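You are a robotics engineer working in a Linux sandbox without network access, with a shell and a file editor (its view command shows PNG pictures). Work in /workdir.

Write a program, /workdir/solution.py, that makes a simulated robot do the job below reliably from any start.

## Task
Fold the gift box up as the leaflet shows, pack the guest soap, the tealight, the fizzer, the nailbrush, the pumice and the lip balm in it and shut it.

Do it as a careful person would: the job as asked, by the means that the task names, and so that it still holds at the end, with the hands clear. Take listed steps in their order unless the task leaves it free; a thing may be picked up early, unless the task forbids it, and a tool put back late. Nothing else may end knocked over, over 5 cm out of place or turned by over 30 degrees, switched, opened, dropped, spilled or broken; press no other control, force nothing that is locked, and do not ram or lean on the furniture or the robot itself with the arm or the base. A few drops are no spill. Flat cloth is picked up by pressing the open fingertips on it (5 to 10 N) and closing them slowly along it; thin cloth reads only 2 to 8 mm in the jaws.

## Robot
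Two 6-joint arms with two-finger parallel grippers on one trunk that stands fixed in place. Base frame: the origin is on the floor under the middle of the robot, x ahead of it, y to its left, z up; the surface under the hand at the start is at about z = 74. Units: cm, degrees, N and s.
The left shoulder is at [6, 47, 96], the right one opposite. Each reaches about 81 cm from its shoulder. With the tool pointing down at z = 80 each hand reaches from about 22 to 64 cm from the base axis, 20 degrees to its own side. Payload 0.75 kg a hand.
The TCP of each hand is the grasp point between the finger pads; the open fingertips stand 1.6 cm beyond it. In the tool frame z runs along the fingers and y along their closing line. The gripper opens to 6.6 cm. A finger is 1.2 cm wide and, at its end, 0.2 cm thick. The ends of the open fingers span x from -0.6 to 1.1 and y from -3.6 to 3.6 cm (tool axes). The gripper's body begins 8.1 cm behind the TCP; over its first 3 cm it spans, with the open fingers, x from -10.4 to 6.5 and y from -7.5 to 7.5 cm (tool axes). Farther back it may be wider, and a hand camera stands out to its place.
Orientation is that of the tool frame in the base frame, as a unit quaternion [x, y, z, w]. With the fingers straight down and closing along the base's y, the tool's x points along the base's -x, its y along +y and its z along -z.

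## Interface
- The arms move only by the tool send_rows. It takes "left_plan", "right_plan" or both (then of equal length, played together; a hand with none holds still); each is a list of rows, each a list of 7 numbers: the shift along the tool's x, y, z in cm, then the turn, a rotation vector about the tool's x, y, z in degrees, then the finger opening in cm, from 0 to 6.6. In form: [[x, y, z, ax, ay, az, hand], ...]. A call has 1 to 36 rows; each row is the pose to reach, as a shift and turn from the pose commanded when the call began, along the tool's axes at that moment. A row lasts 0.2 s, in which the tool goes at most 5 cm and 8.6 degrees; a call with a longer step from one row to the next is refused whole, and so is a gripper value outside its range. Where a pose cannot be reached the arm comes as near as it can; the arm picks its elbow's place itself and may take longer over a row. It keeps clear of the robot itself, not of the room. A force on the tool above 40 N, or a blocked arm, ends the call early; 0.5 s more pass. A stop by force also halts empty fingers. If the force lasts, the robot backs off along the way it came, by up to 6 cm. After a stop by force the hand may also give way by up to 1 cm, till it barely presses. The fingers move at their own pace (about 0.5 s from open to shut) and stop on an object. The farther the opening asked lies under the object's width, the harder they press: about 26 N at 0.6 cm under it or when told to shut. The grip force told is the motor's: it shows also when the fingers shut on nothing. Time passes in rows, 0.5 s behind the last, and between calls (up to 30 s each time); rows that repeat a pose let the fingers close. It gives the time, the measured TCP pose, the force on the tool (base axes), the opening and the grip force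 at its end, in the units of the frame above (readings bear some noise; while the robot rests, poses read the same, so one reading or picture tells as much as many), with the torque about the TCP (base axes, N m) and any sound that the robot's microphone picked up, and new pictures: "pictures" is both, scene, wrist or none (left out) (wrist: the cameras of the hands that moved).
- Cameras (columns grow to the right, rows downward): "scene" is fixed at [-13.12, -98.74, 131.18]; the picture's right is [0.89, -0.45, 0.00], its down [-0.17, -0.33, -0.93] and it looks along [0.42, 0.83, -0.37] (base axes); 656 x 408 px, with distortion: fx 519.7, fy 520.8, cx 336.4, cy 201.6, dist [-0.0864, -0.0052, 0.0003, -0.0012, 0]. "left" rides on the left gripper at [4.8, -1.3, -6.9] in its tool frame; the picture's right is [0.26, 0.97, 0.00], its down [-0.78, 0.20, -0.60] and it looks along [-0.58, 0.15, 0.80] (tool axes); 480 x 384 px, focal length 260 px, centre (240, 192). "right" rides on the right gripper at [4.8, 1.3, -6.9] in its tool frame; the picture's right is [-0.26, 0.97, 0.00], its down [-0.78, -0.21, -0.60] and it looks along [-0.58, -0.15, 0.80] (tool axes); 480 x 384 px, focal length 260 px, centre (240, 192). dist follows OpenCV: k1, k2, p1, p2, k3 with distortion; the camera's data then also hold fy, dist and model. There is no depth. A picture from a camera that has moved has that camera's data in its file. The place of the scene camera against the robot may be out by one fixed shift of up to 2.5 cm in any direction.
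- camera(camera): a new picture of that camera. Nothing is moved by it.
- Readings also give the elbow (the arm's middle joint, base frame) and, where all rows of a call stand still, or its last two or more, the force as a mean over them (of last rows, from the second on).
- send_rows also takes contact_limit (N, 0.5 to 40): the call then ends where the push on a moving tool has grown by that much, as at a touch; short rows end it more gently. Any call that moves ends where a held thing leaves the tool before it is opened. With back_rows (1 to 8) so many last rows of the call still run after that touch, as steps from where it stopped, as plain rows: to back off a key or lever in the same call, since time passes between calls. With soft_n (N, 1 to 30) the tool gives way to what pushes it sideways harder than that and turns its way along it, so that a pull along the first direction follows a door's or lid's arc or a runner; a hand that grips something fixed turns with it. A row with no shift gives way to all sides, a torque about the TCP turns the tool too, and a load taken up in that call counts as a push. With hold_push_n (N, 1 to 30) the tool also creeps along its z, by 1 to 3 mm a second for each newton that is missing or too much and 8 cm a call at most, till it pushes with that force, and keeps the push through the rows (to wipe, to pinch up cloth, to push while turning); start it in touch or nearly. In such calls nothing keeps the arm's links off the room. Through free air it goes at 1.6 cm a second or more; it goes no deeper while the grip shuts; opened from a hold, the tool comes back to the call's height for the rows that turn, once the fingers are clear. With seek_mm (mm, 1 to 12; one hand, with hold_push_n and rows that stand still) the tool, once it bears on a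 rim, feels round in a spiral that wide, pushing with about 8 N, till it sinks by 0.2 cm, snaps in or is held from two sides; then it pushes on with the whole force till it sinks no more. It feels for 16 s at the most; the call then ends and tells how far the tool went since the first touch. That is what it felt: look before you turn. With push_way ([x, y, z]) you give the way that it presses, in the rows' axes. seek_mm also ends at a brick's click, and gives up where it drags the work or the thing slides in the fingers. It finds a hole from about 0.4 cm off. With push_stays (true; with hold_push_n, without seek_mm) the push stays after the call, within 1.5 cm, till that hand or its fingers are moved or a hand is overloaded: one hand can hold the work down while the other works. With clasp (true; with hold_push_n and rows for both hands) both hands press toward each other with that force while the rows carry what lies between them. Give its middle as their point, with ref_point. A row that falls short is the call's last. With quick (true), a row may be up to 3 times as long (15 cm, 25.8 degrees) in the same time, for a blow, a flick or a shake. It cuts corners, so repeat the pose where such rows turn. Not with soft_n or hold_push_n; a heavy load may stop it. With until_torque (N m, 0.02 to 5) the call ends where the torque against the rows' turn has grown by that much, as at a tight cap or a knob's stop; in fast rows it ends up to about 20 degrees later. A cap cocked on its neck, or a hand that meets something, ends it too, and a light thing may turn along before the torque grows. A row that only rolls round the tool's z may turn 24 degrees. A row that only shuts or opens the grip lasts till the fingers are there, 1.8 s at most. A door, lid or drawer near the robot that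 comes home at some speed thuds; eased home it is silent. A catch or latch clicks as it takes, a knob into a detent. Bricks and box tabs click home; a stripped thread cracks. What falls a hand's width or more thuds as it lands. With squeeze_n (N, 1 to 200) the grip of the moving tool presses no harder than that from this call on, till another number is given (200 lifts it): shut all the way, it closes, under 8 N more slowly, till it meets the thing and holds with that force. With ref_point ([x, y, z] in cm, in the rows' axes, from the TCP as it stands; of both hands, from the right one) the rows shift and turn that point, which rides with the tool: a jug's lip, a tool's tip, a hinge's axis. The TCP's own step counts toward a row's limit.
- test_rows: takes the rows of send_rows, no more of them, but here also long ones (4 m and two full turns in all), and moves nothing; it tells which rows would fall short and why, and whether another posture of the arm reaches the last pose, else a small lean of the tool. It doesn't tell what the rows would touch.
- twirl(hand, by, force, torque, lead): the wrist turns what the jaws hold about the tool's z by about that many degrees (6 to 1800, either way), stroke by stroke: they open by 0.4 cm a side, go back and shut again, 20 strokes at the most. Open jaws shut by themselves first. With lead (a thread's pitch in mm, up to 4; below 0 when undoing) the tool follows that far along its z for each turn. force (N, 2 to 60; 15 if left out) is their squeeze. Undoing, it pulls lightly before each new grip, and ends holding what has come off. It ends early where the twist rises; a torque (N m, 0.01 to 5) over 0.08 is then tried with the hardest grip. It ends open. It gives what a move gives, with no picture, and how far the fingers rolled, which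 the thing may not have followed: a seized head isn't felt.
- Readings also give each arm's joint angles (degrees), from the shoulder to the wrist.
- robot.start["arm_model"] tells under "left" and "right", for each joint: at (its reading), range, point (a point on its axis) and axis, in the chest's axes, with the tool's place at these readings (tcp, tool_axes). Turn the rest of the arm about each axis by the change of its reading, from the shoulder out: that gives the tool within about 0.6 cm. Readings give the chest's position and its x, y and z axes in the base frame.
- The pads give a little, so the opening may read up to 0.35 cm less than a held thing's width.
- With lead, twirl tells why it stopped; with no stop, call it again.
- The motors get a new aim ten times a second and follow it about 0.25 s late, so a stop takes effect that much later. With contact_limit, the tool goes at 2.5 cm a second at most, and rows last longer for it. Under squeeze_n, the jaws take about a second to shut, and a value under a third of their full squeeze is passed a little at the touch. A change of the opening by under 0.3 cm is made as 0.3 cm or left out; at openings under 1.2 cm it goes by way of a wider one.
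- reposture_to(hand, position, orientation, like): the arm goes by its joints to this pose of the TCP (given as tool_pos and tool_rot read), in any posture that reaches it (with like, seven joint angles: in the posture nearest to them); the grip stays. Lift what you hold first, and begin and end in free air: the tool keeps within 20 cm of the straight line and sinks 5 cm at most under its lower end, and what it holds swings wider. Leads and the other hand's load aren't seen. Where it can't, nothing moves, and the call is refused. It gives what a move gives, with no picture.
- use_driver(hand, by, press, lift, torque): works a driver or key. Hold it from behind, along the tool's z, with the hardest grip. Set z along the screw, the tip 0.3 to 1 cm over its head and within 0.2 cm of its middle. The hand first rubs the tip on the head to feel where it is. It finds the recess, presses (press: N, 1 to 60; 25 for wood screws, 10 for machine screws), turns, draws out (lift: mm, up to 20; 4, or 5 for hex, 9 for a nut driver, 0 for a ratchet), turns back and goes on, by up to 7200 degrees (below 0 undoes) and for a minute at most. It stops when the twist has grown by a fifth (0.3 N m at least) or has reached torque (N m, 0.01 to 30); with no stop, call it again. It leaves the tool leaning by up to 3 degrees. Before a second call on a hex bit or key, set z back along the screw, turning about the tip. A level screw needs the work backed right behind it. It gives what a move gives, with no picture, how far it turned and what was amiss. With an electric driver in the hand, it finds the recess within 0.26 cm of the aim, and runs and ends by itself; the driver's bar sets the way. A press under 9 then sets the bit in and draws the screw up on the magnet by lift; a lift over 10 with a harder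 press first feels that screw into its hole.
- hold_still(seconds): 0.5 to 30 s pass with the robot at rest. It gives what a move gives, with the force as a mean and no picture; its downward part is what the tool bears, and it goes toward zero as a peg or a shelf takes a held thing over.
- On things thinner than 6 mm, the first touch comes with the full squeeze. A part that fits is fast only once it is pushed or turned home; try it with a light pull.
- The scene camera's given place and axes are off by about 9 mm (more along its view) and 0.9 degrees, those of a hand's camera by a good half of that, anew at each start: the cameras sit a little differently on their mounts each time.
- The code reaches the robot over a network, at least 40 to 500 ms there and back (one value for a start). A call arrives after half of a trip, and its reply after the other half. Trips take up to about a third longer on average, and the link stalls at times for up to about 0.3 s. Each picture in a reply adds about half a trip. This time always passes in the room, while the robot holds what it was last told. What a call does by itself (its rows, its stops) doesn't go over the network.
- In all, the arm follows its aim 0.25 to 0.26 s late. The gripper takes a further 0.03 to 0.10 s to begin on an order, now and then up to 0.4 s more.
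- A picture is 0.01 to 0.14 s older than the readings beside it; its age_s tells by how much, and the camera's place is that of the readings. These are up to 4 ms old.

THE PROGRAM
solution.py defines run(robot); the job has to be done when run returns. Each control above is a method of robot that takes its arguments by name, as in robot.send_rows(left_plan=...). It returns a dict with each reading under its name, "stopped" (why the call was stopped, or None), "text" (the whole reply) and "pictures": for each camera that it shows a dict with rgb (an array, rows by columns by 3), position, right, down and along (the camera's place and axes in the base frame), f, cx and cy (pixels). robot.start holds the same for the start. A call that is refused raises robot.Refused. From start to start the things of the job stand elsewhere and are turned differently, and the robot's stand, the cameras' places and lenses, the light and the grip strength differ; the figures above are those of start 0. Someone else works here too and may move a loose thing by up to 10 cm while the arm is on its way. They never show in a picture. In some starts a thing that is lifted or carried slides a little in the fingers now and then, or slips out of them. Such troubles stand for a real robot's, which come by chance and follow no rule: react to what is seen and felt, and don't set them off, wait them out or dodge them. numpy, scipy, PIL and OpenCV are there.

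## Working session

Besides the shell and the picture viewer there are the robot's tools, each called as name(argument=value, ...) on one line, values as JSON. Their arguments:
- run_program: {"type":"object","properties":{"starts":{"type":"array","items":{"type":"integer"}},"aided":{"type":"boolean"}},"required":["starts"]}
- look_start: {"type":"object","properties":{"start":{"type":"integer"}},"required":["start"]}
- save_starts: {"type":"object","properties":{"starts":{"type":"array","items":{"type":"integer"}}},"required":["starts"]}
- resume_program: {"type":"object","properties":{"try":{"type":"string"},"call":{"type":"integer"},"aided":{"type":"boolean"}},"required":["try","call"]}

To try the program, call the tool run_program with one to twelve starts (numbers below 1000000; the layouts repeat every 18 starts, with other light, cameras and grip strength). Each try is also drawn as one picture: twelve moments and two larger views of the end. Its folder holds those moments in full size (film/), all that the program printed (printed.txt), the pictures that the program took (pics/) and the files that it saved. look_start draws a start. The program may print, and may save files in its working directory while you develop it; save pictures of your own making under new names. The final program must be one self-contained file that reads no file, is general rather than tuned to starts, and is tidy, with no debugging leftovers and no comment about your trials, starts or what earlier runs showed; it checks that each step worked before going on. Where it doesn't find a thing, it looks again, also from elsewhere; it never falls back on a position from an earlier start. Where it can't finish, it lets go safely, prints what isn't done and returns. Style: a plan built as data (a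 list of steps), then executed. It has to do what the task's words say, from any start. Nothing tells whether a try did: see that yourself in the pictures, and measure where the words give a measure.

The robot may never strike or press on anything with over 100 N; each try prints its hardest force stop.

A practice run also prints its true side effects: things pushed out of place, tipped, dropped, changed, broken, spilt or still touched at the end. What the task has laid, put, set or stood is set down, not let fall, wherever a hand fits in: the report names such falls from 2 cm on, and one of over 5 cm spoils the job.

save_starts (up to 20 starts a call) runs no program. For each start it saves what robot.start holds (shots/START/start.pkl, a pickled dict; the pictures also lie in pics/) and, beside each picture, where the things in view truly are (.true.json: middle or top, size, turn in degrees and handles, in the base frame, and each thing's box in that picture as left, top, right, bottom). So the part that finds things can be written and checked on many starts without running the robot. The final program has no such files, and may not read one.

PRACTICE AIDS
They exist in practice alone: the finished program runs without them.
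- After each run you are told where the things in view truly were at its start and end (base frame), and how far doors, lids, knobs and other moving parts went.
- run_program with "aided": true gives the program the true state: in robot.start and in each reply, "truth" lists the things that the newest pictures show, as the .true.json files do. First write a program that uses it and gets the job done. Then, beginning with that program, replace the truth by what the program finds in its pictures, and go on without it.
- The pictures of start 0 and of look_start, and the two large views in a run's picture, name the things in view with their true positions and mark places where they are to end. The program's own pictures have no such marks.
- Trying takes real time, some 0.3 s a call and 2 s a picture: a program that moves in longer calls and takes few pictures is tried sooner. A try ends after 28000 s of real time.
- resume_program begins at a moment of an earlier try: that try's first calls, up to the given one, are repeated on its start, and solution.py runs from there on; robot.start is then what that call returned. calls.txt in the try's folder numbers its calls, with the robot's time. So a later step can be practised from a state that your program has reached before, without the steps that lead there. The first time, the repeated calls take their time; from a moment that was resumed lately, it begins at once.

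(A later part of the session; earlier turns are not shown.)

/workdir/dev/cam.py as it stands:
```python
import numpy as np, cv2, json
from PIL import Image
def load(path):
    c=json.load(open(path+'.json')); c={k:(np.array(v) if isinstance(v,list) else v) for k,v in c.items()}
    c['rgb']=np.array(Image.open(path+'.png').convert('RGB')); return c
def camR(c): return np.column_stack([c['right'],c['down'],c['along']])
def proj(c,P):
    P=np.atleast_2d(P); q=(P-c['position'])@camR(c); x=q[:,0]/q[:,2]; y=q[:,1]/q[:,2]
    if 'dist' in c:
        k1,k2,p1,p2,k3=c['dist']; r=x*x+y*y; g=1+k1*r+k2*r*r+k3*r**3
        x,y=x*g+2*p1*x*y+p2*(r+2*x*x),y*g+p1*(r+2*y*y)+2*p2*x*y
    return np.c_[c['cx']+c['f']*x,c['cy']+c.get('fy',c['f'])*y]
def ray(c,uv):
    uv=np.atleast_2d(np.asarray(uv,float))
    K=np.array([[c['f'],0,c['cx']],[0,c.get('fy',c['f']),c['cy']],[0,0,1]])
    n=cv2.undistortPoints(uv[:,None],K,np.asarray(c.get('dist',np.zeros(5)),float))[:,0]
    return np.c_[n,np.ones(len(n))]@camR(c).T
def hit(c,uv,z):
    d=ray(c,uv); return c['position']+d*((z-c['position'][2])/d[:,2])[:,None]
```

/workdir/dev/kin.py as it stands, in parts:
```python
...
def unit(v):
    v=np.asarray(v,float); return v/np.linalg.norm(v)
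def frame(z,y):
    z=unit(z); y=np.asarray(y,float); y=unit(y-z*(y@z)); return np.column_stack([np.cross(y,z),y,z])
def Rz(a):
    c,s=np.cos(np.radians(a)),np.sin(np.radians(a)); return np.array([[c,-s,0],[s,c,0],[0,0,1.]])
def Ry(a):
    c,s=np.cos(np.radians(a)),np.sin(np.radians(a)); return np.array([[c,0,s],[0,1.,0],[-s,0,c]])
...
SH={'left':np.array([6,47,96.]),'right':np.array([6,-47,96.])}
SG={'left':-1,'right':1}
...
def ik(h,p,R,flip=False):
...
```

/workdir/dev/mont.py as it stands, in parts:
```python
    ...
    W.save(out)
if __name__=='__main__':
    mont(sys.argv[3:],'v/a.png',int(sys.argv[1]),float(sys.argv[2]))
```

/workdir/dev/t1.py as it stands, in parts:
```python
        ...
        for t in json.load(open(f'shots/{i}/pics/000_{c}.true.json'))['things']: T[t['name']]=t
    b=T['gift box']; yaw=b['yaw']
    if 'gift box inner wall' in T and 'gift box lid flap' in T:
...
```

View /workdir/v/b.png

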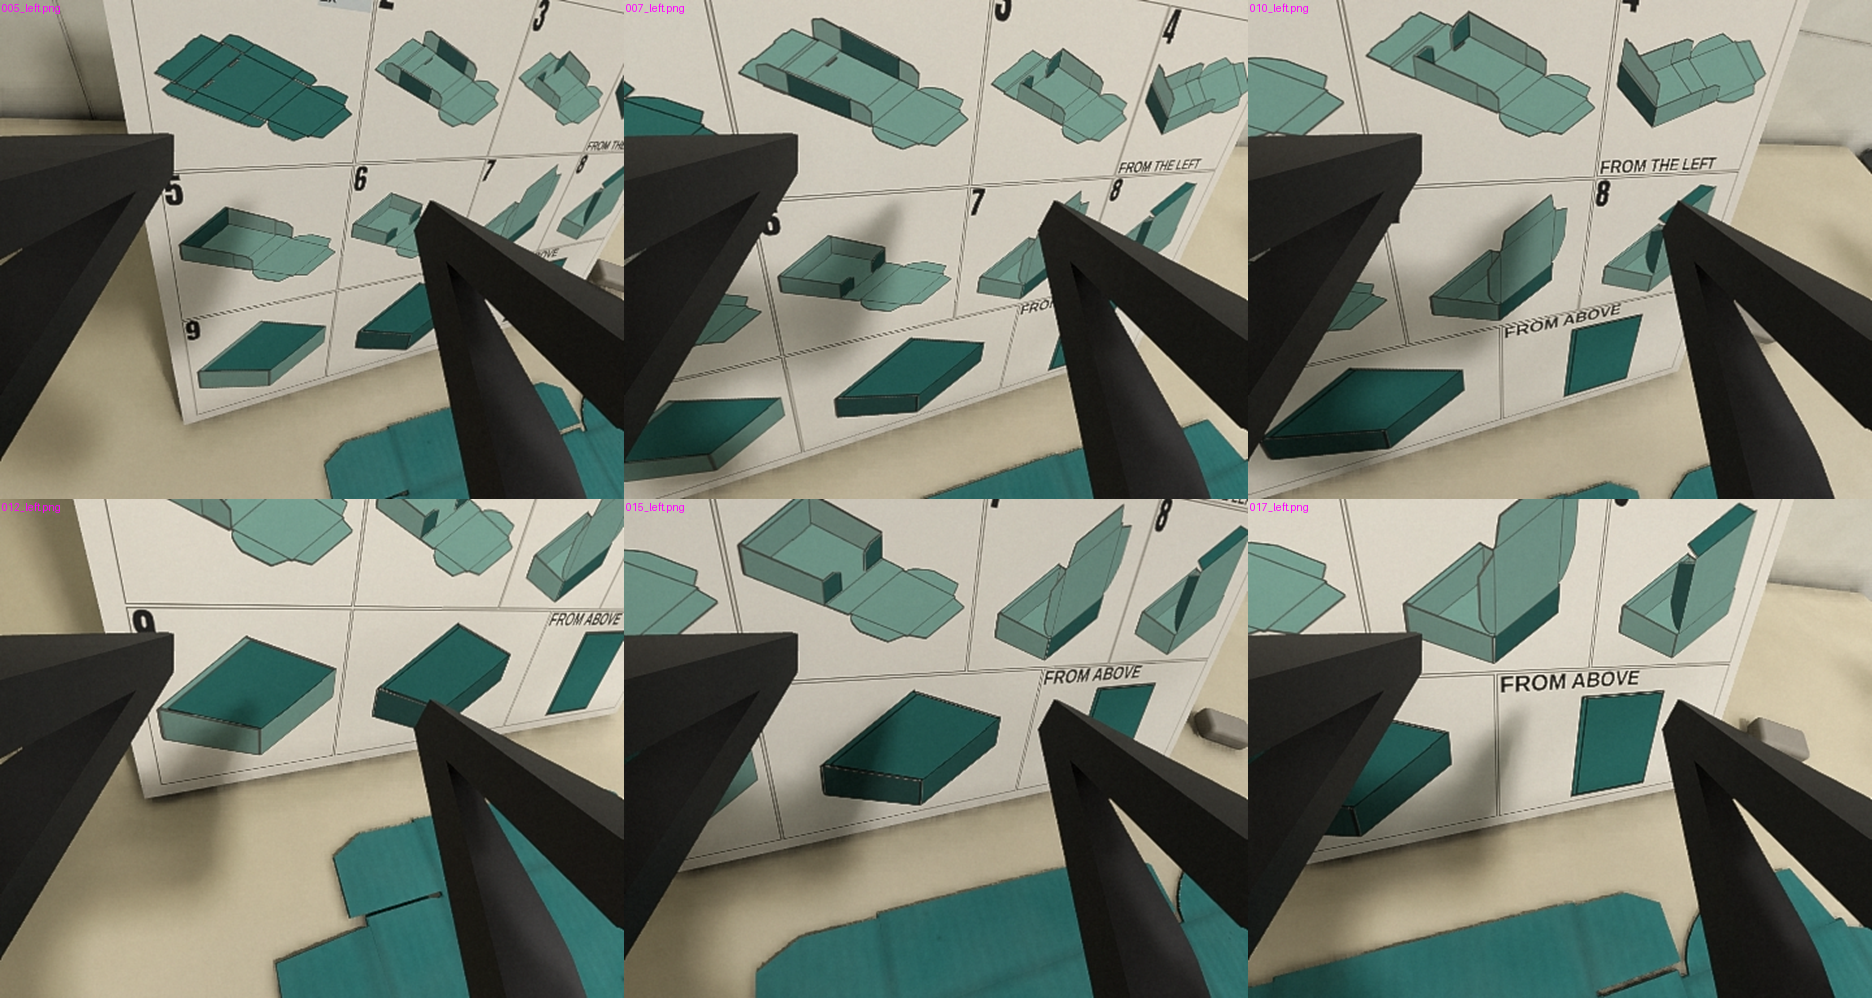

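View /workdir/v/a.png

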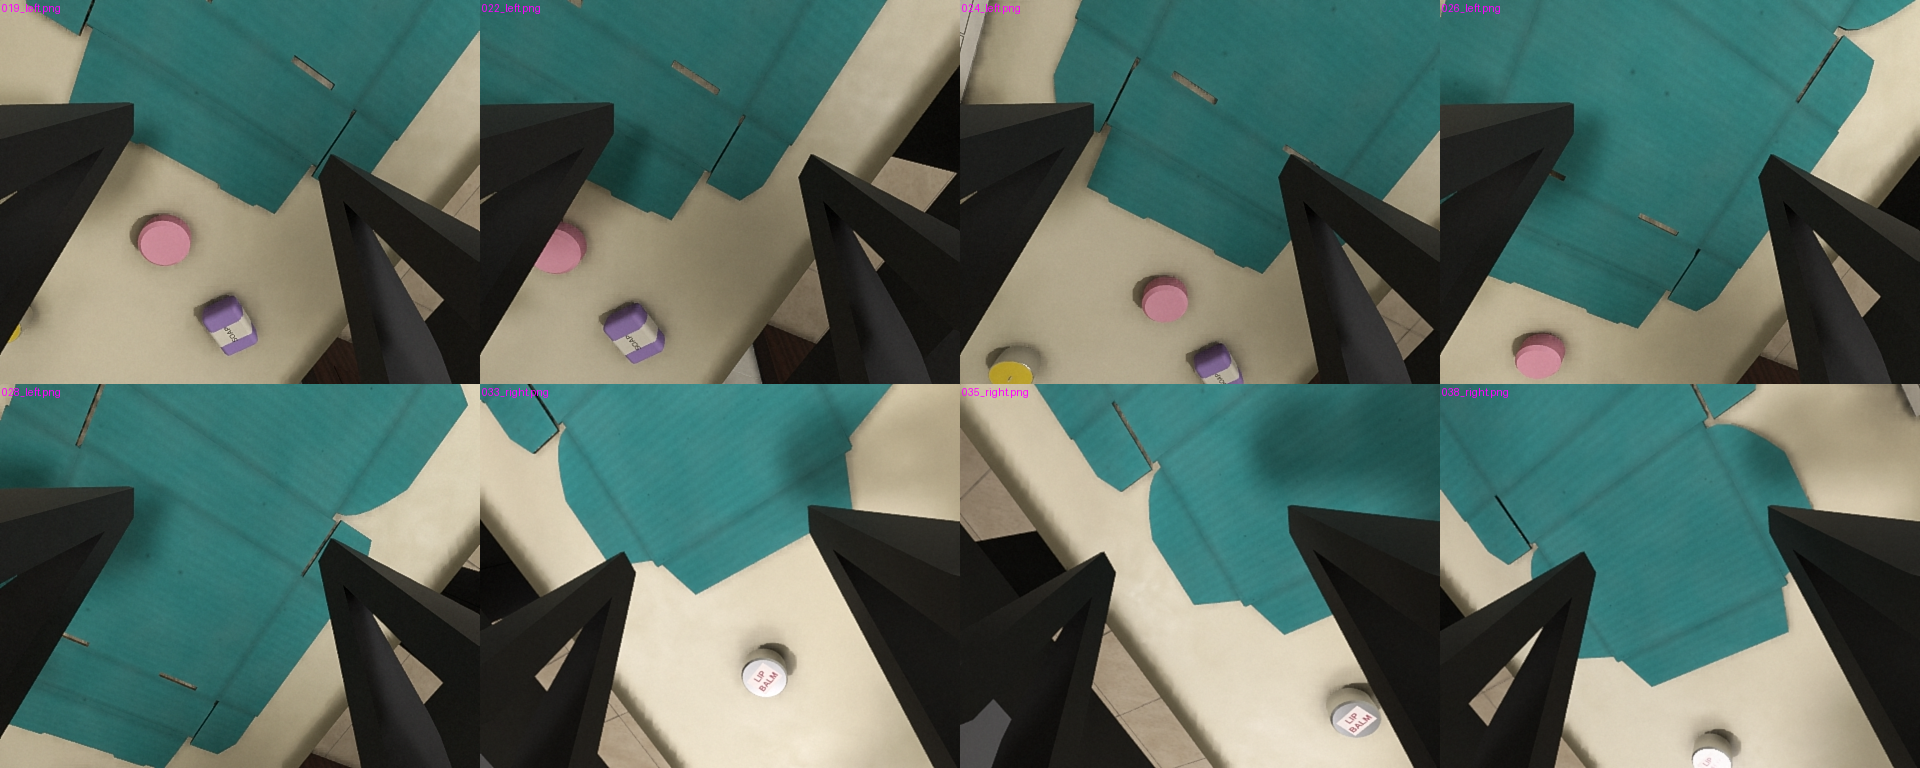

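```bash
cd /workdir; cat > dev/rect.py <<'EOF'
import sys; sys.path.insert(0,'dev')
from cam import *; from kin import *
def rect(c,c0,yaw,S=30,x0=-16,x1=16,y0=-20,y1=32,z=74.28):
    xs=np.arange(x0,x1,1/S); ys=np.arange(y1,y0,-1/S); X,Y=np.meshgrid(xs,ys)
    P=np.c_[X.ravel(),Y.ravel(),0*X.ravel()]@Rz(yaw).T+[c0[0],c0[1],z]
    uv=proj(c,P).astype(np.float32).reshape(*X.shape,2)-0.5
    return cv2.remap(c['rgb'],uv[...,0],uv[...,1],cv2.INTER_CUBIC)
def grid(im,S,x0,y1,x1,y0):
    for x in range(x0,x1):
        if x%2==0: cv2.line(im,((x-x0)*S,0),((x-x0)*S,8),(255,0,0),1); cv2.putText(im,str(x),((x-x0)*S-5,20),0,0.35,(255,0,0))
    for y in range(y0,y1):
        if y%2==0: cv2.line(im,(0,(y1-y)*S),(8,(y1-y)*S),(255,0,0),1); cv2.putText(im,str(y),(10,(y1-y)*S+4),0,0.35,(255,0,0))
if __name__=='__main__':
    ims=[]
    for f in ['003_start0/pics/026_left','003_start0/pics/038_right','002_start0/pics/002_right']:
        im=rect(load('runs/'+f),(42.5,11.0),179.2,S=20); grid(im,20,-16,32,16,-20); ims.append(im)
    Image.fromarray(np.hstack(ims)).save('v/a.png')
EOF
python3 dev/rect.py
```

```text
(no output)
```

View /workdir/v/a.png

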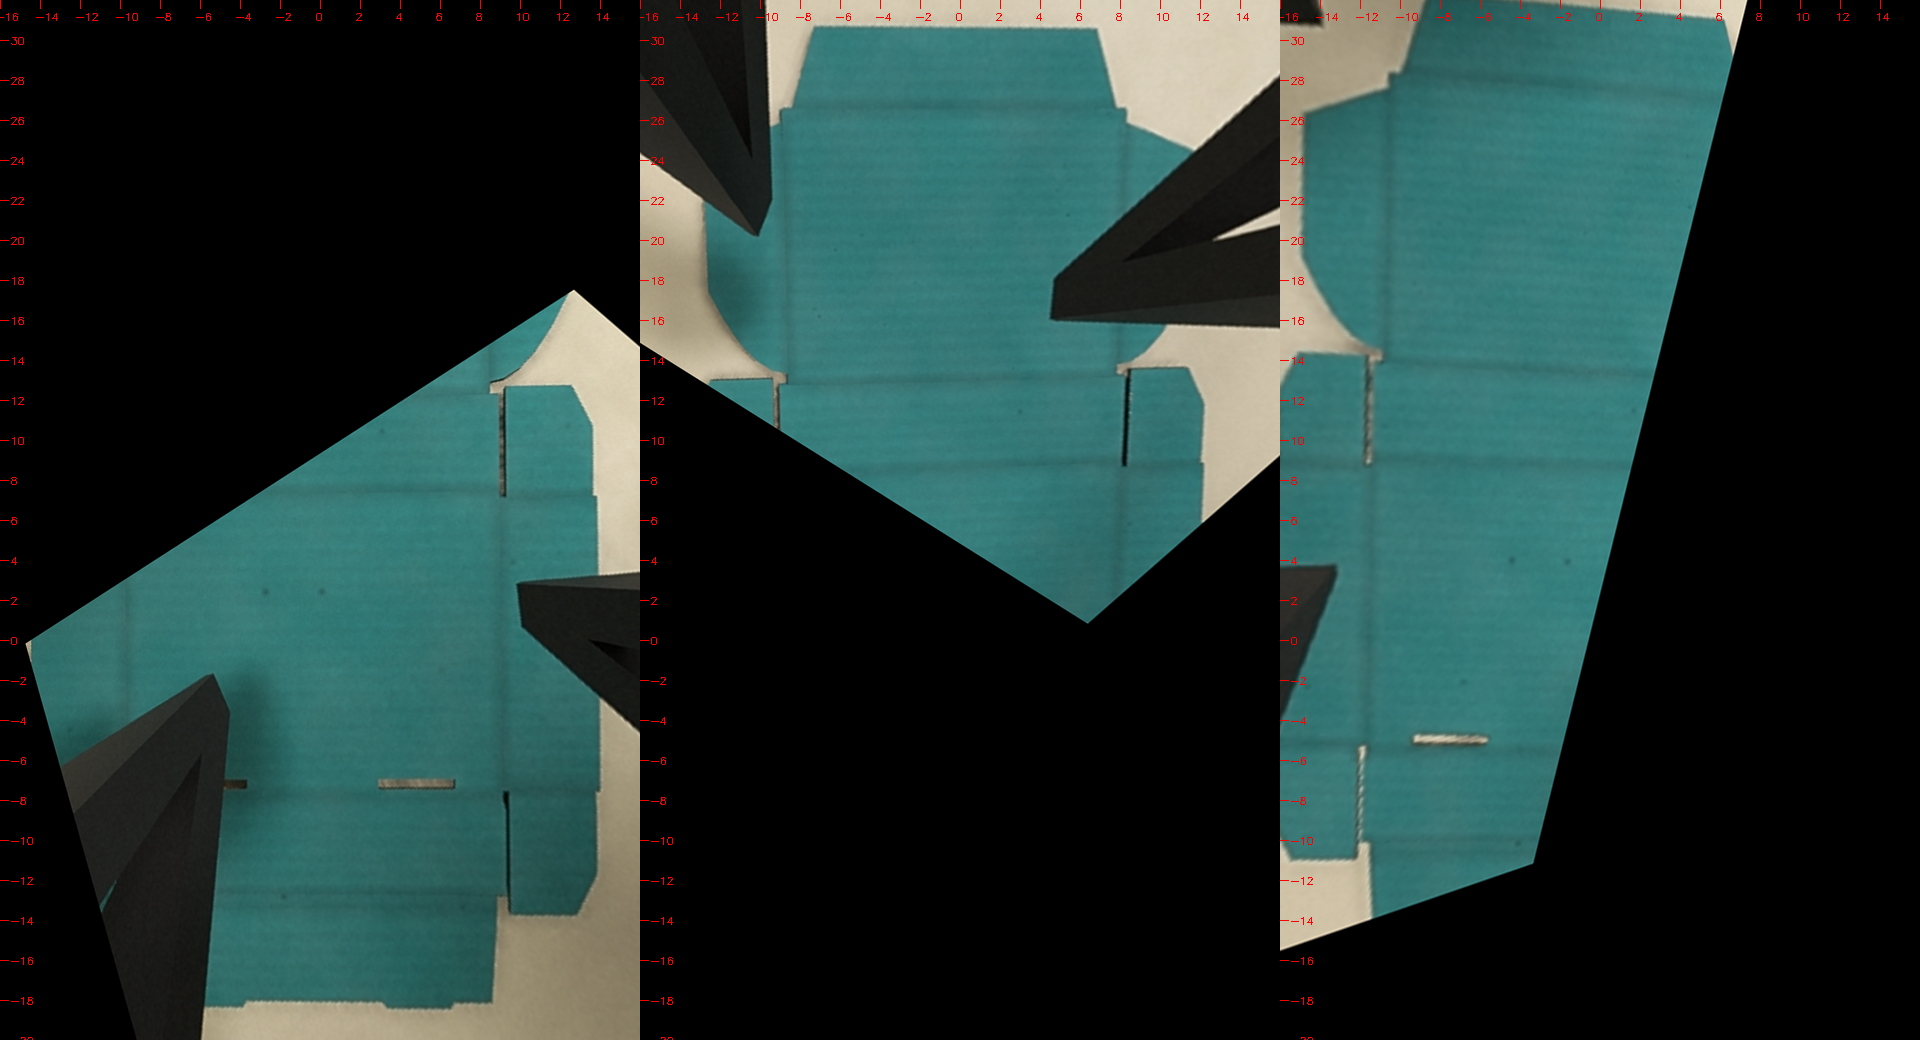

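```bash
cd /workdir; cat > dev/bot1.py <<'EOF'
import pickle
LIM=np.array([[-172,172],[-100,68],[17,175],[-172,172],[-102,123],[-172,172.]])
def okq(q): return q is not None and np.all(q>LIM[:,0]) and np.all(q<LIM[:,1])
class Bot:
    def __init__(s,robot):
        s.r=robot; s.last=robot.start; s.log=[]
        s.cmd={h:s.meas(h) for h in SH}
        s.open={h:s.last[h+'_opening'] for h in SH}
        s.open={h:min(6.6,max(0,o)) for h,o in s.open.items()}
    def meas(s,h):
        return np.array(s.last[h+'_tool_pos'],float),Rot.from_quat(s.last[h+'_tool_rot']).as_matrix()
    def note(s,kind,h,extra=None):
        d={k:v for k,v in s.last.items() if k!='pictures'}
        d['pictures']=s.last.get('pictures',{})
        s.log.append(dict(kind=kind,hand=h,cmd=dict(s.cmd),open=dict(s.open),reply=d,extra=extra))
    def save(s): pickle.dump(s.log,open('log.pkl','wb'))
    def rep(s,h,p,R):
        q=ik(h,p,R); like=[float(x) for x in [q[0],q[1],0,*q[2:]]]
        s.last=s.r.reposture_to(hand=h,position=[float(x) for x in p],orientation=[float(x) for x in Rot.from_matrix(R).as_quat()],like=like)
        s.cmd[h]=(np.array(p,float),R); s.note('rep',h)
    def line(s,h,p,R,step=3.0,turn=7):
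        p0,R0=s.cmd[h]; p=np.array(p,float)
        rv=Rot.from_matrix(R0.T@R).as_rotvec(degrees=True)
        n=int(max(1,np.ceil(np.linalg.norm(p-p0)/step),np.ceil(np.linalg.norm(rv)/turn)))
        return [(p0+(p-p0)*(i+1)/n,R0@Rot.from_rotvec(rv*(i+1)/n,degrees=True).as_matrix()) for i in range(n)]
    def play(s,h,path,o=None,**kw):
        p0,R0=s.cmd[h]
        if o is not None: s.open[h]=o
        rows=[[float(x) for x in [*(R0.T@(p-p0)),*Rot.from_matrix(R0.T@R).as_rotvec(degrees=True),s.open[h]]] for p,R in path]
        s.last=s.r.send_rows(**{h+'_plan':rows},**kw)
        s.cmd[h]=path[-1]; s.note('rows',h,path)
        return s.last
    def go(s,h,p,R=None,o=None,step=3.0,**kw):
        if R is None: R=s.cmd[h][1]
        return s.play(h,s.line(h,p,R,step),o,**kw)
    def show(s,h,tag=''):
        p,R=s.cmd[h]; pm,Rm=s.meas(h)
        print(tag,h,'cmd',p.round(2),'err',(pm-p).round(2),Rot.from_matrix(Rm@R.T).as_rotvec(degrees=True).round(1),'F',s.last[h+'_wrist_force'],'o',s.last[h+'_opening'],s.last['stopped'] or '','SHORT' if 'short' in s.last['text'] else '')
    def truth(s):
        return {t['name'].replace('gift box ',''):t for t in s.last.get('truth',[])}
EOF
cat dev/kin.py dev/bot1.py > solution.py; cat >> solution.py <<'EOF'
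def run(robot):
    b=Bot(robot); T=b.truth(); c=np.array(T['gift box']['centre']); rng=np.random.default_rng(1)
    D=frame([0,0,-1],[0,1,0])
    for h,o in [('left','right'),('right','left')]:
        s=SG[h]
        b.rep(o,[32,s*38,100],D)
        b.rep(h,[32,-s*18,95],D)
        n=0
        while n<22:
            p=np.array([c[0]+rng.uniform(-12,10),-s*rng.uniform(-8,20),rng.uniform(80,90)])
            az=rng.uniform(-20,110)*s; ln=rng.uniform(5,55)
            z=Rz(az)@Ry(180-ln)@[0,0,1]
            R=frame(z,Rz(az)@[0,1,0])@Rz(rng.uniform(-150,150))
            cam=p+R@[4.8,0,-6.9]; v=R@unit([-0.45,0,0.9])
            if v[2]>-0.55 or (p+R@[10.4,0,-10])[2]<79 or (p+R@[-10.4,0,-10])[2]<79: continue
            g=cam+v*(74-cam[2])/v[2]
            if np.linalg.norm(g[:2]-c[:2])>13: continue
            path=b.line(h,p,R)
            qs=[ik(h,*x) for x in [b.cmd[h]]+path]
            if not all(okq(q) for q in qs) or np.abs(np.diff(qs,axis=0)).max()>20: continue
            if min(min((pp+RR@[k*10.4,0,-10])[2] for k in (-1,1)) for pp,RR in path)<79: continue
            b.play(h,path,pictures='wrist',o=6.6 if n%2 else 0.0); b.show(h); n+=1
            if n%4==0:
                for d in ([0,0,-0.5],[0,0,-0.5],[0,0,0.5],[0,0,0.5],[0,0,0.5]):
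                    b.go(h,b.cmd[h][0]+d); b.show(h,'  small')
    b.save()
EOF
```

```text
(no output)
```

run_program(starts=[2,5], aided=true)

```text
start 2: the program ran to its end; ended at 231 s after 98 calls; force stops 0; side effects: none; picture: runs/004_start2/film.png
truly, at the start (base frame, cm): gift box middle [44.0, -4.9, 74.1], turned 172.0 degrees; guest soap middle [44.0, 30.3, 74.9], turned -146.0 degrees; gift box inside top [44.0, -5.1, 74.3], turned 172.0 degrees; tealight middle [43.7, 20.1, 74.8], turned 145.0 degrees; fizzer middle [55.6, 30.8, 74.9], turned -121.0 degrees; nailbrush middle [61.4, -27.0, 74.9], turned 167.0 degrees; pumice middle [54.0, -47.4, 74.9], turned -47.0 degrees; lip balm middle [44.0, -40.2, 74.9], turned 29.0 degrees; gift box right front ear middle [34.0, 6.6, 74.1], turned to -0.0 degrees (shut 90.0, open 0.0); gift box inner wall middle [46.1, 10.0, 74.1], turned to 0.0 degrees (shut 90.0, open 0.0); gift box wall top middle [45.8, 7.4, 74.1], turned to -0.0 degrees (shut 90.0, open 0.0); gift box front wall middle [45.4, 4.8, 74.1], turned to -0.0 degrees (shut 90.0, open 0.0); gift box right back ear middle [31.3, -12.9, 74.1], turned to 0.0 degrees (shut 90.0, open 0.0); gift box right side middle [32.6, -3.3, 74.1], turned to 0.0 degrees (shut 90.0, open 0.0); gift box right lid wing middle [30.9, -22.6, 74.1], turned to 0.0 degrees (shut 90.0, open 0.0); gift box back wall middle [42.7, -14.6, 74.1], turned to -0.0 degrees (shut 90.0, open 0.0)
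truly, at the end (base frame, cm): gift box middle [44.0, -4.9, 74.1], turned 172.0 degrees; guest soap middle [44.0, 30.3, 74.9], turned -146.0 degrees; gift box inside top [44.0, -5.1, 74.3], turned 172.0 degrees; tealight middle [43.7, 20.1, 74.8], turned 145.0 degrees; fizzer middle [55.6, 30.8, 74.9], turned -121.0 degrees; nailbrush middle [61.4, -27.0, 74.9], turned 167.0 degrees; pumice middle [54.0, -47.4, 74.9], turned -47.0 degrees; lip balm middle [44.0, -40.2, 74.9], turned 29.0 degrees; gift box left side middle [55.4, -6.5, 74.1], turned to 0.0 degrees (shut 90.0, open 0.0); gift box back wall middle [42.7, -14.6, 74.1], turned to -0.0 degrees (shut 90.0, open 0.0); gift box left back ear middle [54.0, -16.2, 74.1], turned to 0.0 degrees (shut 90.0, open 0.0); gift box front wall middle [45.4, 4.8, 74.1], turned to -0.0 degrees (shut 90.0, open 0.0); gift box left front ear middle [56.8, 3.4, 74.1], turned to -0.0 degrees (shut 90.0, open 0.0); gift box lid middle [41.4, -23.8, 74.1], turned to 0.0 degrees (shut 90.0, open 0.0); gift box left lid wing middle [51.7, -25.5, 74.1], turned to 0.0 degrees (shut 90.0, open 0.0); gift box wall top middle [45.8, 7.4, 74.1], turned to -0.0 degrees (shut 90.0, open 0.0)
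truly, parts that move: gift box right front ear turns from 90 (shut) to 0 (open) degrees: -0 at the start, -0 to -0 on the way, -0 at the end; gift box inner wall turns from 90 (shut) to 0 (open) degrees: 0 at the start, 0 to 0 on the way, 0 at the end; gift box wall top turns from 90 (shut) to 0 (open) degrees: -0 at the start, -0 to -0 on the way, -0 at the end; gift box front wall turns from 90 (shut) to 0 (open) degrees: -0 at the start, -0 to -0 on the way, -0 at the end; gift box right back ear turns from 90 (shut) to 0 (open) degrees: 0 at the start, 0 to 0 on the way, 0 at the end; gift box right side turns from 90 (shut) to 0 (open) degrees: 0 at the start, 0 to 0 on the way, 0 at the end; gift box right lid wing turns from 90 (shut) to 0 (open) degrees: 0 at the start, 0 to 0 on the way, 0 at the end; gift box back wall turns from 90 (shut) to 0 (open) degrees: -0 at the start, -0 to -0 on the way, -0 at the end
err [-0.65 -0.1  -1.9 ] [-1.4  1.5  0.4] F [8.4, 9.8, -0.8] o 6.6  
  small right cmd [49.62 -1.32 82.9 ] err [-0.68 -0.21 -2.41] [-1.6  1.5  0.2] F [8.5, 12.3, -3.8] o 6.6  
  small right cmd [49.62 -1.32 83.4 ] err [-0.71 -0.36 -2.8 ] [-1.9  1.7  0.1] F [11.6, 15.5, -5.0] o 6.6  
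  small right cmd [49.62 -1.32 83.9 ] err [-0.82 -0.52 -3.15] [-2.3  2.  -0.1] F [1.6, 4.7, -5.0] o 6.6  
 right cmd [35.12 -8.66 88.19] err [ 0.06 -0.45 -1.45] [-1.1  1.1 -1. ] F [3.5, 9.0, -4.4] o 0.0  
 right cmd [ 36.41 -10.14  82.66] err [-0.43 -0.23 -0.62] [-1.1  0.5  0.6] F [-2.3, -2.4, 2.4] o 6.6  
 right cmd [ 32.86 -13.51  82.4 ] err [-0.17 -0.34 -1.1 ] [-1.1  0.8 -0.6] F [3.5, 6.4, -5.1] o 0.0  
 right cmd [ 40.52 -16.67  83.34] err [-0.76 -0.33 -1.18] [-1.5  1.1  0.9] F [-2.3, -2.3, -0.9] o 6.57  
  small right cmd [ 40.52 -16.67  82.84] err [-0.61 -0.2  -0.62] [-0.9  0.8  0.5] F [-3.8, -2.8, 4.0] o 6.57  
  small right cmd [ 40.52 -16.67  82.34] err [-0.56 -0.16 -0.61] [-1.   0.9  0.5] F [-2.1, -2.9, 3.3] o 6.57  
  small right cmd [ 40.52 -16.67  82.84] err [-0.65 -0.31 -1.18] [-1.4  1.2  0.3] F [0.0, -0.2, -2.0] o 6.57  
  small right cmd [ 40.52 -16.67  83.34] err [-0.81 -0.44 -1.66] [-1.6  1.8 -0. ] F [0.4, 2.2, -6.0] o 6.57  
  small right cmd [ 40.52 -16.67  83.84] err [-0.83 -0.5  -1.69] [-1.6  1.9 -0.2] F [-1.7, 0.6, -5.4] o 6.57  
 right cmd [37.24 -9.88 85.27] err [-0.26 -0.65 -0.81] [-0.8  0.9 -0.7] F [-6.2, -5.7, 0.9] o 0.0  
 right cmd [42.4  -8.14 83.63] err [-0.61 -0.26 -0.97] [-1.2  1.1  0.8] F [-8.5, -8.3, 1.5] o 6.57  
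 right cmd [47.51 -7.27 84.64] err [-0.53 -0.21 -2.02] [-1.5  1.6 -0. ] F [7.2, 8.2, -4.4] o 0.0  
 right cmd [47.74 -5.75 86.75] err [-0.57 -0.22 -1.13] [-0.9  1.1 -0.1] F [-12.7, -10.1, 0.3] o 6.55  
  small right cmd [47.74 -5.75 86.25] err [-0.45 -0.09 -0.92] [-0.8  0.9 -0.1] F [-5.2, -4.1, 2.8] o 6.55  
  small right cmd [47.74 -5.75 85.75] err [-0.34 -0.05 -0.72] [-0.7  0.8 -0.1] F [0.8, 2.1, 3.7] o 6.55  
  small right cmd [47.74 -5.75 86.25] err [-0.5  -0.18 -1.3 ] [-1.   1.3 -0. ] F [-4.7, -4.4, 0.4] o 6.55  
  small right cmd [47.74 -5.75 86.75] err [-0.63 -0.31 -1.78] [-1.4  1.7  0.2] F [-7.5, -5.5, -1.4] o 6.55  
  small right cmd [47.74 -5.75 87.25] err [-0.62 -0.28 -1.97] [-1.4  1.7  0.4] F [-6.7, -5.6, -1.6] o 6.55  
 right cmd [43.42  2.86 82.38] err [-0.26 -0.59 -1.21] [-1.2  0.8  0.3] F [-7.6, -10.5, 2.8] o 0.0  
 right cmd [ 49.69 -10.31  86.1 ] err [-0.59 -0.08 -2.3 ] [-1.4  1.8 -0.5] F [11.7, 12.0, -2.8] o 6.6

start 5: the program ran to its end; ended at 211 s after 98 calls; force stops 0; side effects: none; picture: runs/004_start5/film.png
truly, at the start (base frame, cm): gift box middle [35.9, 0.7, 74.1], turned -166.0 degrees; guest soap middle [31.9, 25.0, 74.9], turned 123.0 degrees; gift box inside top [36.0, 0.5, 74.3], turned -166.0 degrees; tealight middle [41.6, 26.9, 74.8], turned -153.0 degrees; fizzer middle [54.6, 26.5, 74.9], turned 27.0 degrees; nailbrush middle [63.1, -43.4, 74.9], turned -1.0 degrees; pumice middle [54.2, -31.5, 74.9], turned -18.0 degrees; lip balm middle [29.9, -33.2, 74.9], turned 54.0 degrees; gift box front wall middle [33.6, 10.2, 74.1], turned to -0.0 degrees (shut 90.0, open 0.0); gift box wall top middle [32.9, 12.8, 74.1], turned to -0.0 degrees (shut 90.0, open 0.0); gift box inner wall middle [32.3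, 15.4, 74.1], turned to 0.0 degrees (shut 90.0, open 0.0); gift box right front ear middle [22.4, 7.6, 74.1], turned to -0.0 degrees (shut 90.0, open 0.0); gift box left front ear middle [44.7, 13.2, 74.1], turned to -0.0 degrees (shut 90.0, open 0.0); gift box right lid wing middle [30.4, -20.6, 74.1], turned to 0.0 degrees (shut 90.0, open 0.0); gift box lid middle [40.5, -17.8, 74.1], turned to 0.0 degrees (shut 90.0, open 0.0); gift box right side middle [24.8, -2.1, 74.1], turned to 0.0 degrees (shut 90.0, open 0.0)
truly, at the end (base frame, cm): gift box middle [35.9, 0.7, 74.1], turned -166.0 degrees; guest soap middle [31.9, 25.0, 74.9], turned 123.0 degrees; gift box inside top [36.0, 0.5, 74.3], turned -166.0 degrees; tealight middle [41.6, 26.9, 74.8], turned -153.0 degrees; fizzer middle [54.6, 26.5, 74.9], turned 27.0 degrees; nailbrush middle [63.1, -43.4, 74.9], turned -1.0 degrees; pumice middle [54.2, -31.5, 74.9], turned -18.0 degrees; lip balm middle [29.9, -33.2, 74.9], turned 54.0 degrees; gift box right back ear middle [27.1, -11.5, 74.1], turned to 0.0 degrees (shut 90.0, open 0.0); gift box back wall middle [38.3, -8.8, 74.1], turned to -0.0 degrees (shut 90.0, open 0.0); gift box right side middle [24.8, -2.1, 74.1], turned to 0.0 degrees (shut 90.0, open 0.0); gift box right lid wing middle [30.4, -20.6, 74.1], turned to 0.0 degrees (shut 90.0, open 0.0); gift box lid middle [40.5, -17.8, 74.1], turned to 0.0 degrees (shut 90.0, open 0.0); gift box right front ear middle [22.4, 7.6, 74.1], turned to -0.0 degrees (shut 90.0, open 0.0); gift box lid flap middle [42.6, -26.3, 74.1], turned to 0.0 degrees (shut 90.0, open 0.0); gift box left back ear middle [49.4, -6.0, 74.1], turned to 0.0 degrees (shut 90.0, open 0.0)
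truly, parts that move: gift box front wall turns from 90 (shut) to 0 (open) degrees: -0 at the start, -0 to -0 on the way, -0 at the end; gift box wall top turns from 90 (shut) to 0 (open) degrees: -0 at the start, -0 to -0 on the way, -0 at the end; gift box inner wall turns from 90 (shut) to 0 (open) degrees: 0 at the start, 0 to 0 on the way, 0 at the end; gift box right front ear turns from 90 (shut) to 0 (open) degrees: -0 at the start, -0 to -0 on the way, -0 at the end; gift box left front ear turns from 90 (shut) to 0 (open) degrees: -0 at the start, -0 to -0 on the way, -0 at the end; gift box right lid wing turns from 90 (shut) to 0 (open) degrees: 0 at the start, 0 to 0 on the way, 0 at the end; gift box lid turns from 90 (shut) to 0 (open) degrees: 0 at the start, 0 to 0 on the way, 0 at the end; gift box right side turns from 90 (shut) to 0 (open) degrees: 0 at the start, 0 to 0 on the way, 0 at the end
ght cmd [ 33.41 -16.83  87.36] err [-0.15 -0.1  -0.21] [-0.2  0.3  0.3] F [0.8, 2.3, 4.2] o 6.6  
  small right cmd [ 33.41 -16.83  87.86] err [-0.31 -0.19 -0.75] [-0.5  0.8  0.4] F [1.6, 2.5, -1.8] o 6.6  
  small right cmd [ 33.41 -16.83  88.36] err [-0.54 -0.33 -1.3 ] [-1.   1.6  0.3] F [1.4, 1.4, -5.7] o 6.6  
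  small right cmd [ 33.41 -16.83  88.86] err [-0.64 -0.54 -1.44] [-1.5  1.7  0.2] F [-0.6, -0.6, -5.1] o 6.6  
 right cmd [33.42  0.35 83.43] err [-0.14 -0.51 -0.65] [-0.7 -0.3  0.6] F [0.4, -1.6, 2.2] o 0.0  
 right cmd [25.62  4.13 87.5 ] err [-0.08 -0.86 -2.54] [-2.8  1.6 -0.6] F [1.0, 1.4, -4.8] o 6.6  
 right cmd [41.52 -1.32 83.4 ] err [-0.67 -0.27 -1.98] [-1.5  1.  -0.5] F [7.0, 13.1, -2.5] o 0.0  
 right cmd [27.02 -8.66 88.19] err [ 0.13 -0.27 -1.29] [-1.2  0.5 -1.1] F [0.4, 9.9, -4.5] o 6.57  
  small right cmd [27.02 -8.66 87.69] err [ 0.12 -0.2  -0.77] [-1.3  0.4 -0.6] F [0.0, 4.7, -0.1] o 6.57  
  small right cmd [27.02 -8.66 87.19] err [ 0.18 -0.1  -0.23] [-0.6  0.2 -0.5] F [0.6, 2.7, 3.5] o 6.57  
  small right cmd [27.02 -8.66 87.69] err [ 0.12 -0.16 -0.77] [-1.   0.2 -0.6] F [1.2, 1.7, -0.8] o 6.57  
  small right cmd [27.02 -8.66 88.19] err [ 0.11 -0.31 -1.26] [-1.6  0.4 -0.6] F [1.2, 7.5, -5.0] o 6.57  
  small right cmd [27.02 -8.66 88.69] err [-0.   -0.26 -1.28] [-1.4  0.6 -0.3] F [1.3, 7.3, -5.7] o 6.57  
 right cmd [ 28.31 -10.14  82.66] err [-0.09 -0.04 -0.27] [-0.7 -0.2  0.6] F [-0.1, 3.2, 2.9] o 0.0  
 right cmd [33.54  6.68 82.45] err [ 0.06 -0.8  -1.27] [-1.7  0.5  0.1] F [-5.1, -15.7, 0.7] o 6.6  
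 right cmd [30.49 -5.12 86.27] err [-0.2  -0.31 -1.5 ] [-2.   0.9  0.7] F [5.7, 9.4, -2.9] o 0.0  
 right cmd [45.55 -6.56 89.22] err [-0.37 -0.19 -1.11] [-1.   1.1 -0.3] F [-12.2, -11.0, -0.3] o 6.6  
  small right cmd [45.55 -6.56 88.72] err [-0.21 -0.06 -0.84] [-0.9  0.7 -0.2] F [-4.1, -3.0, 0.8] o 6.6  
  small right cmd [45.55 -6.56 88.22] err [-0.06  0.03 -0.51] [-0.6  0.4 -0.3] F [2.2, 2.6, 4.0] o 6.6  
  small right cmd [45.55 -6.56 88.72] err [-0.21 -0.08 -1.07] [-0.9  0.8 -0.2] F [0.3, 0.4, 0.4] o 6.6  
  small right cmd [45.55 -6.56 89.22] err [-0.35 -0.2  -1.6 ] [-1.3  1.2 -0.2] F [-2.9, -1.1, -1.8] o 6.6  
  small right cmd [45.55 -6.56 89.72] err [-0.49 -0.34 -2.09] [-1.7  1.6 -0. ] F [-2.6, -2.7, -2.6] o 6.6  
 right cmd [ 45.68 -16.79  89.99] err [-0.1  -0.32 -1.75] [-1.3  1.2 -0.1] F [11.8, 5.6, -3.0] o 0.0  
 right cmd [29.14 -9.88 85.27] err [-0.11 -0.61 -0.68] [-0.9  0.5  0.1] F [-1.8, -5.5, 0.9] o 6.6
```

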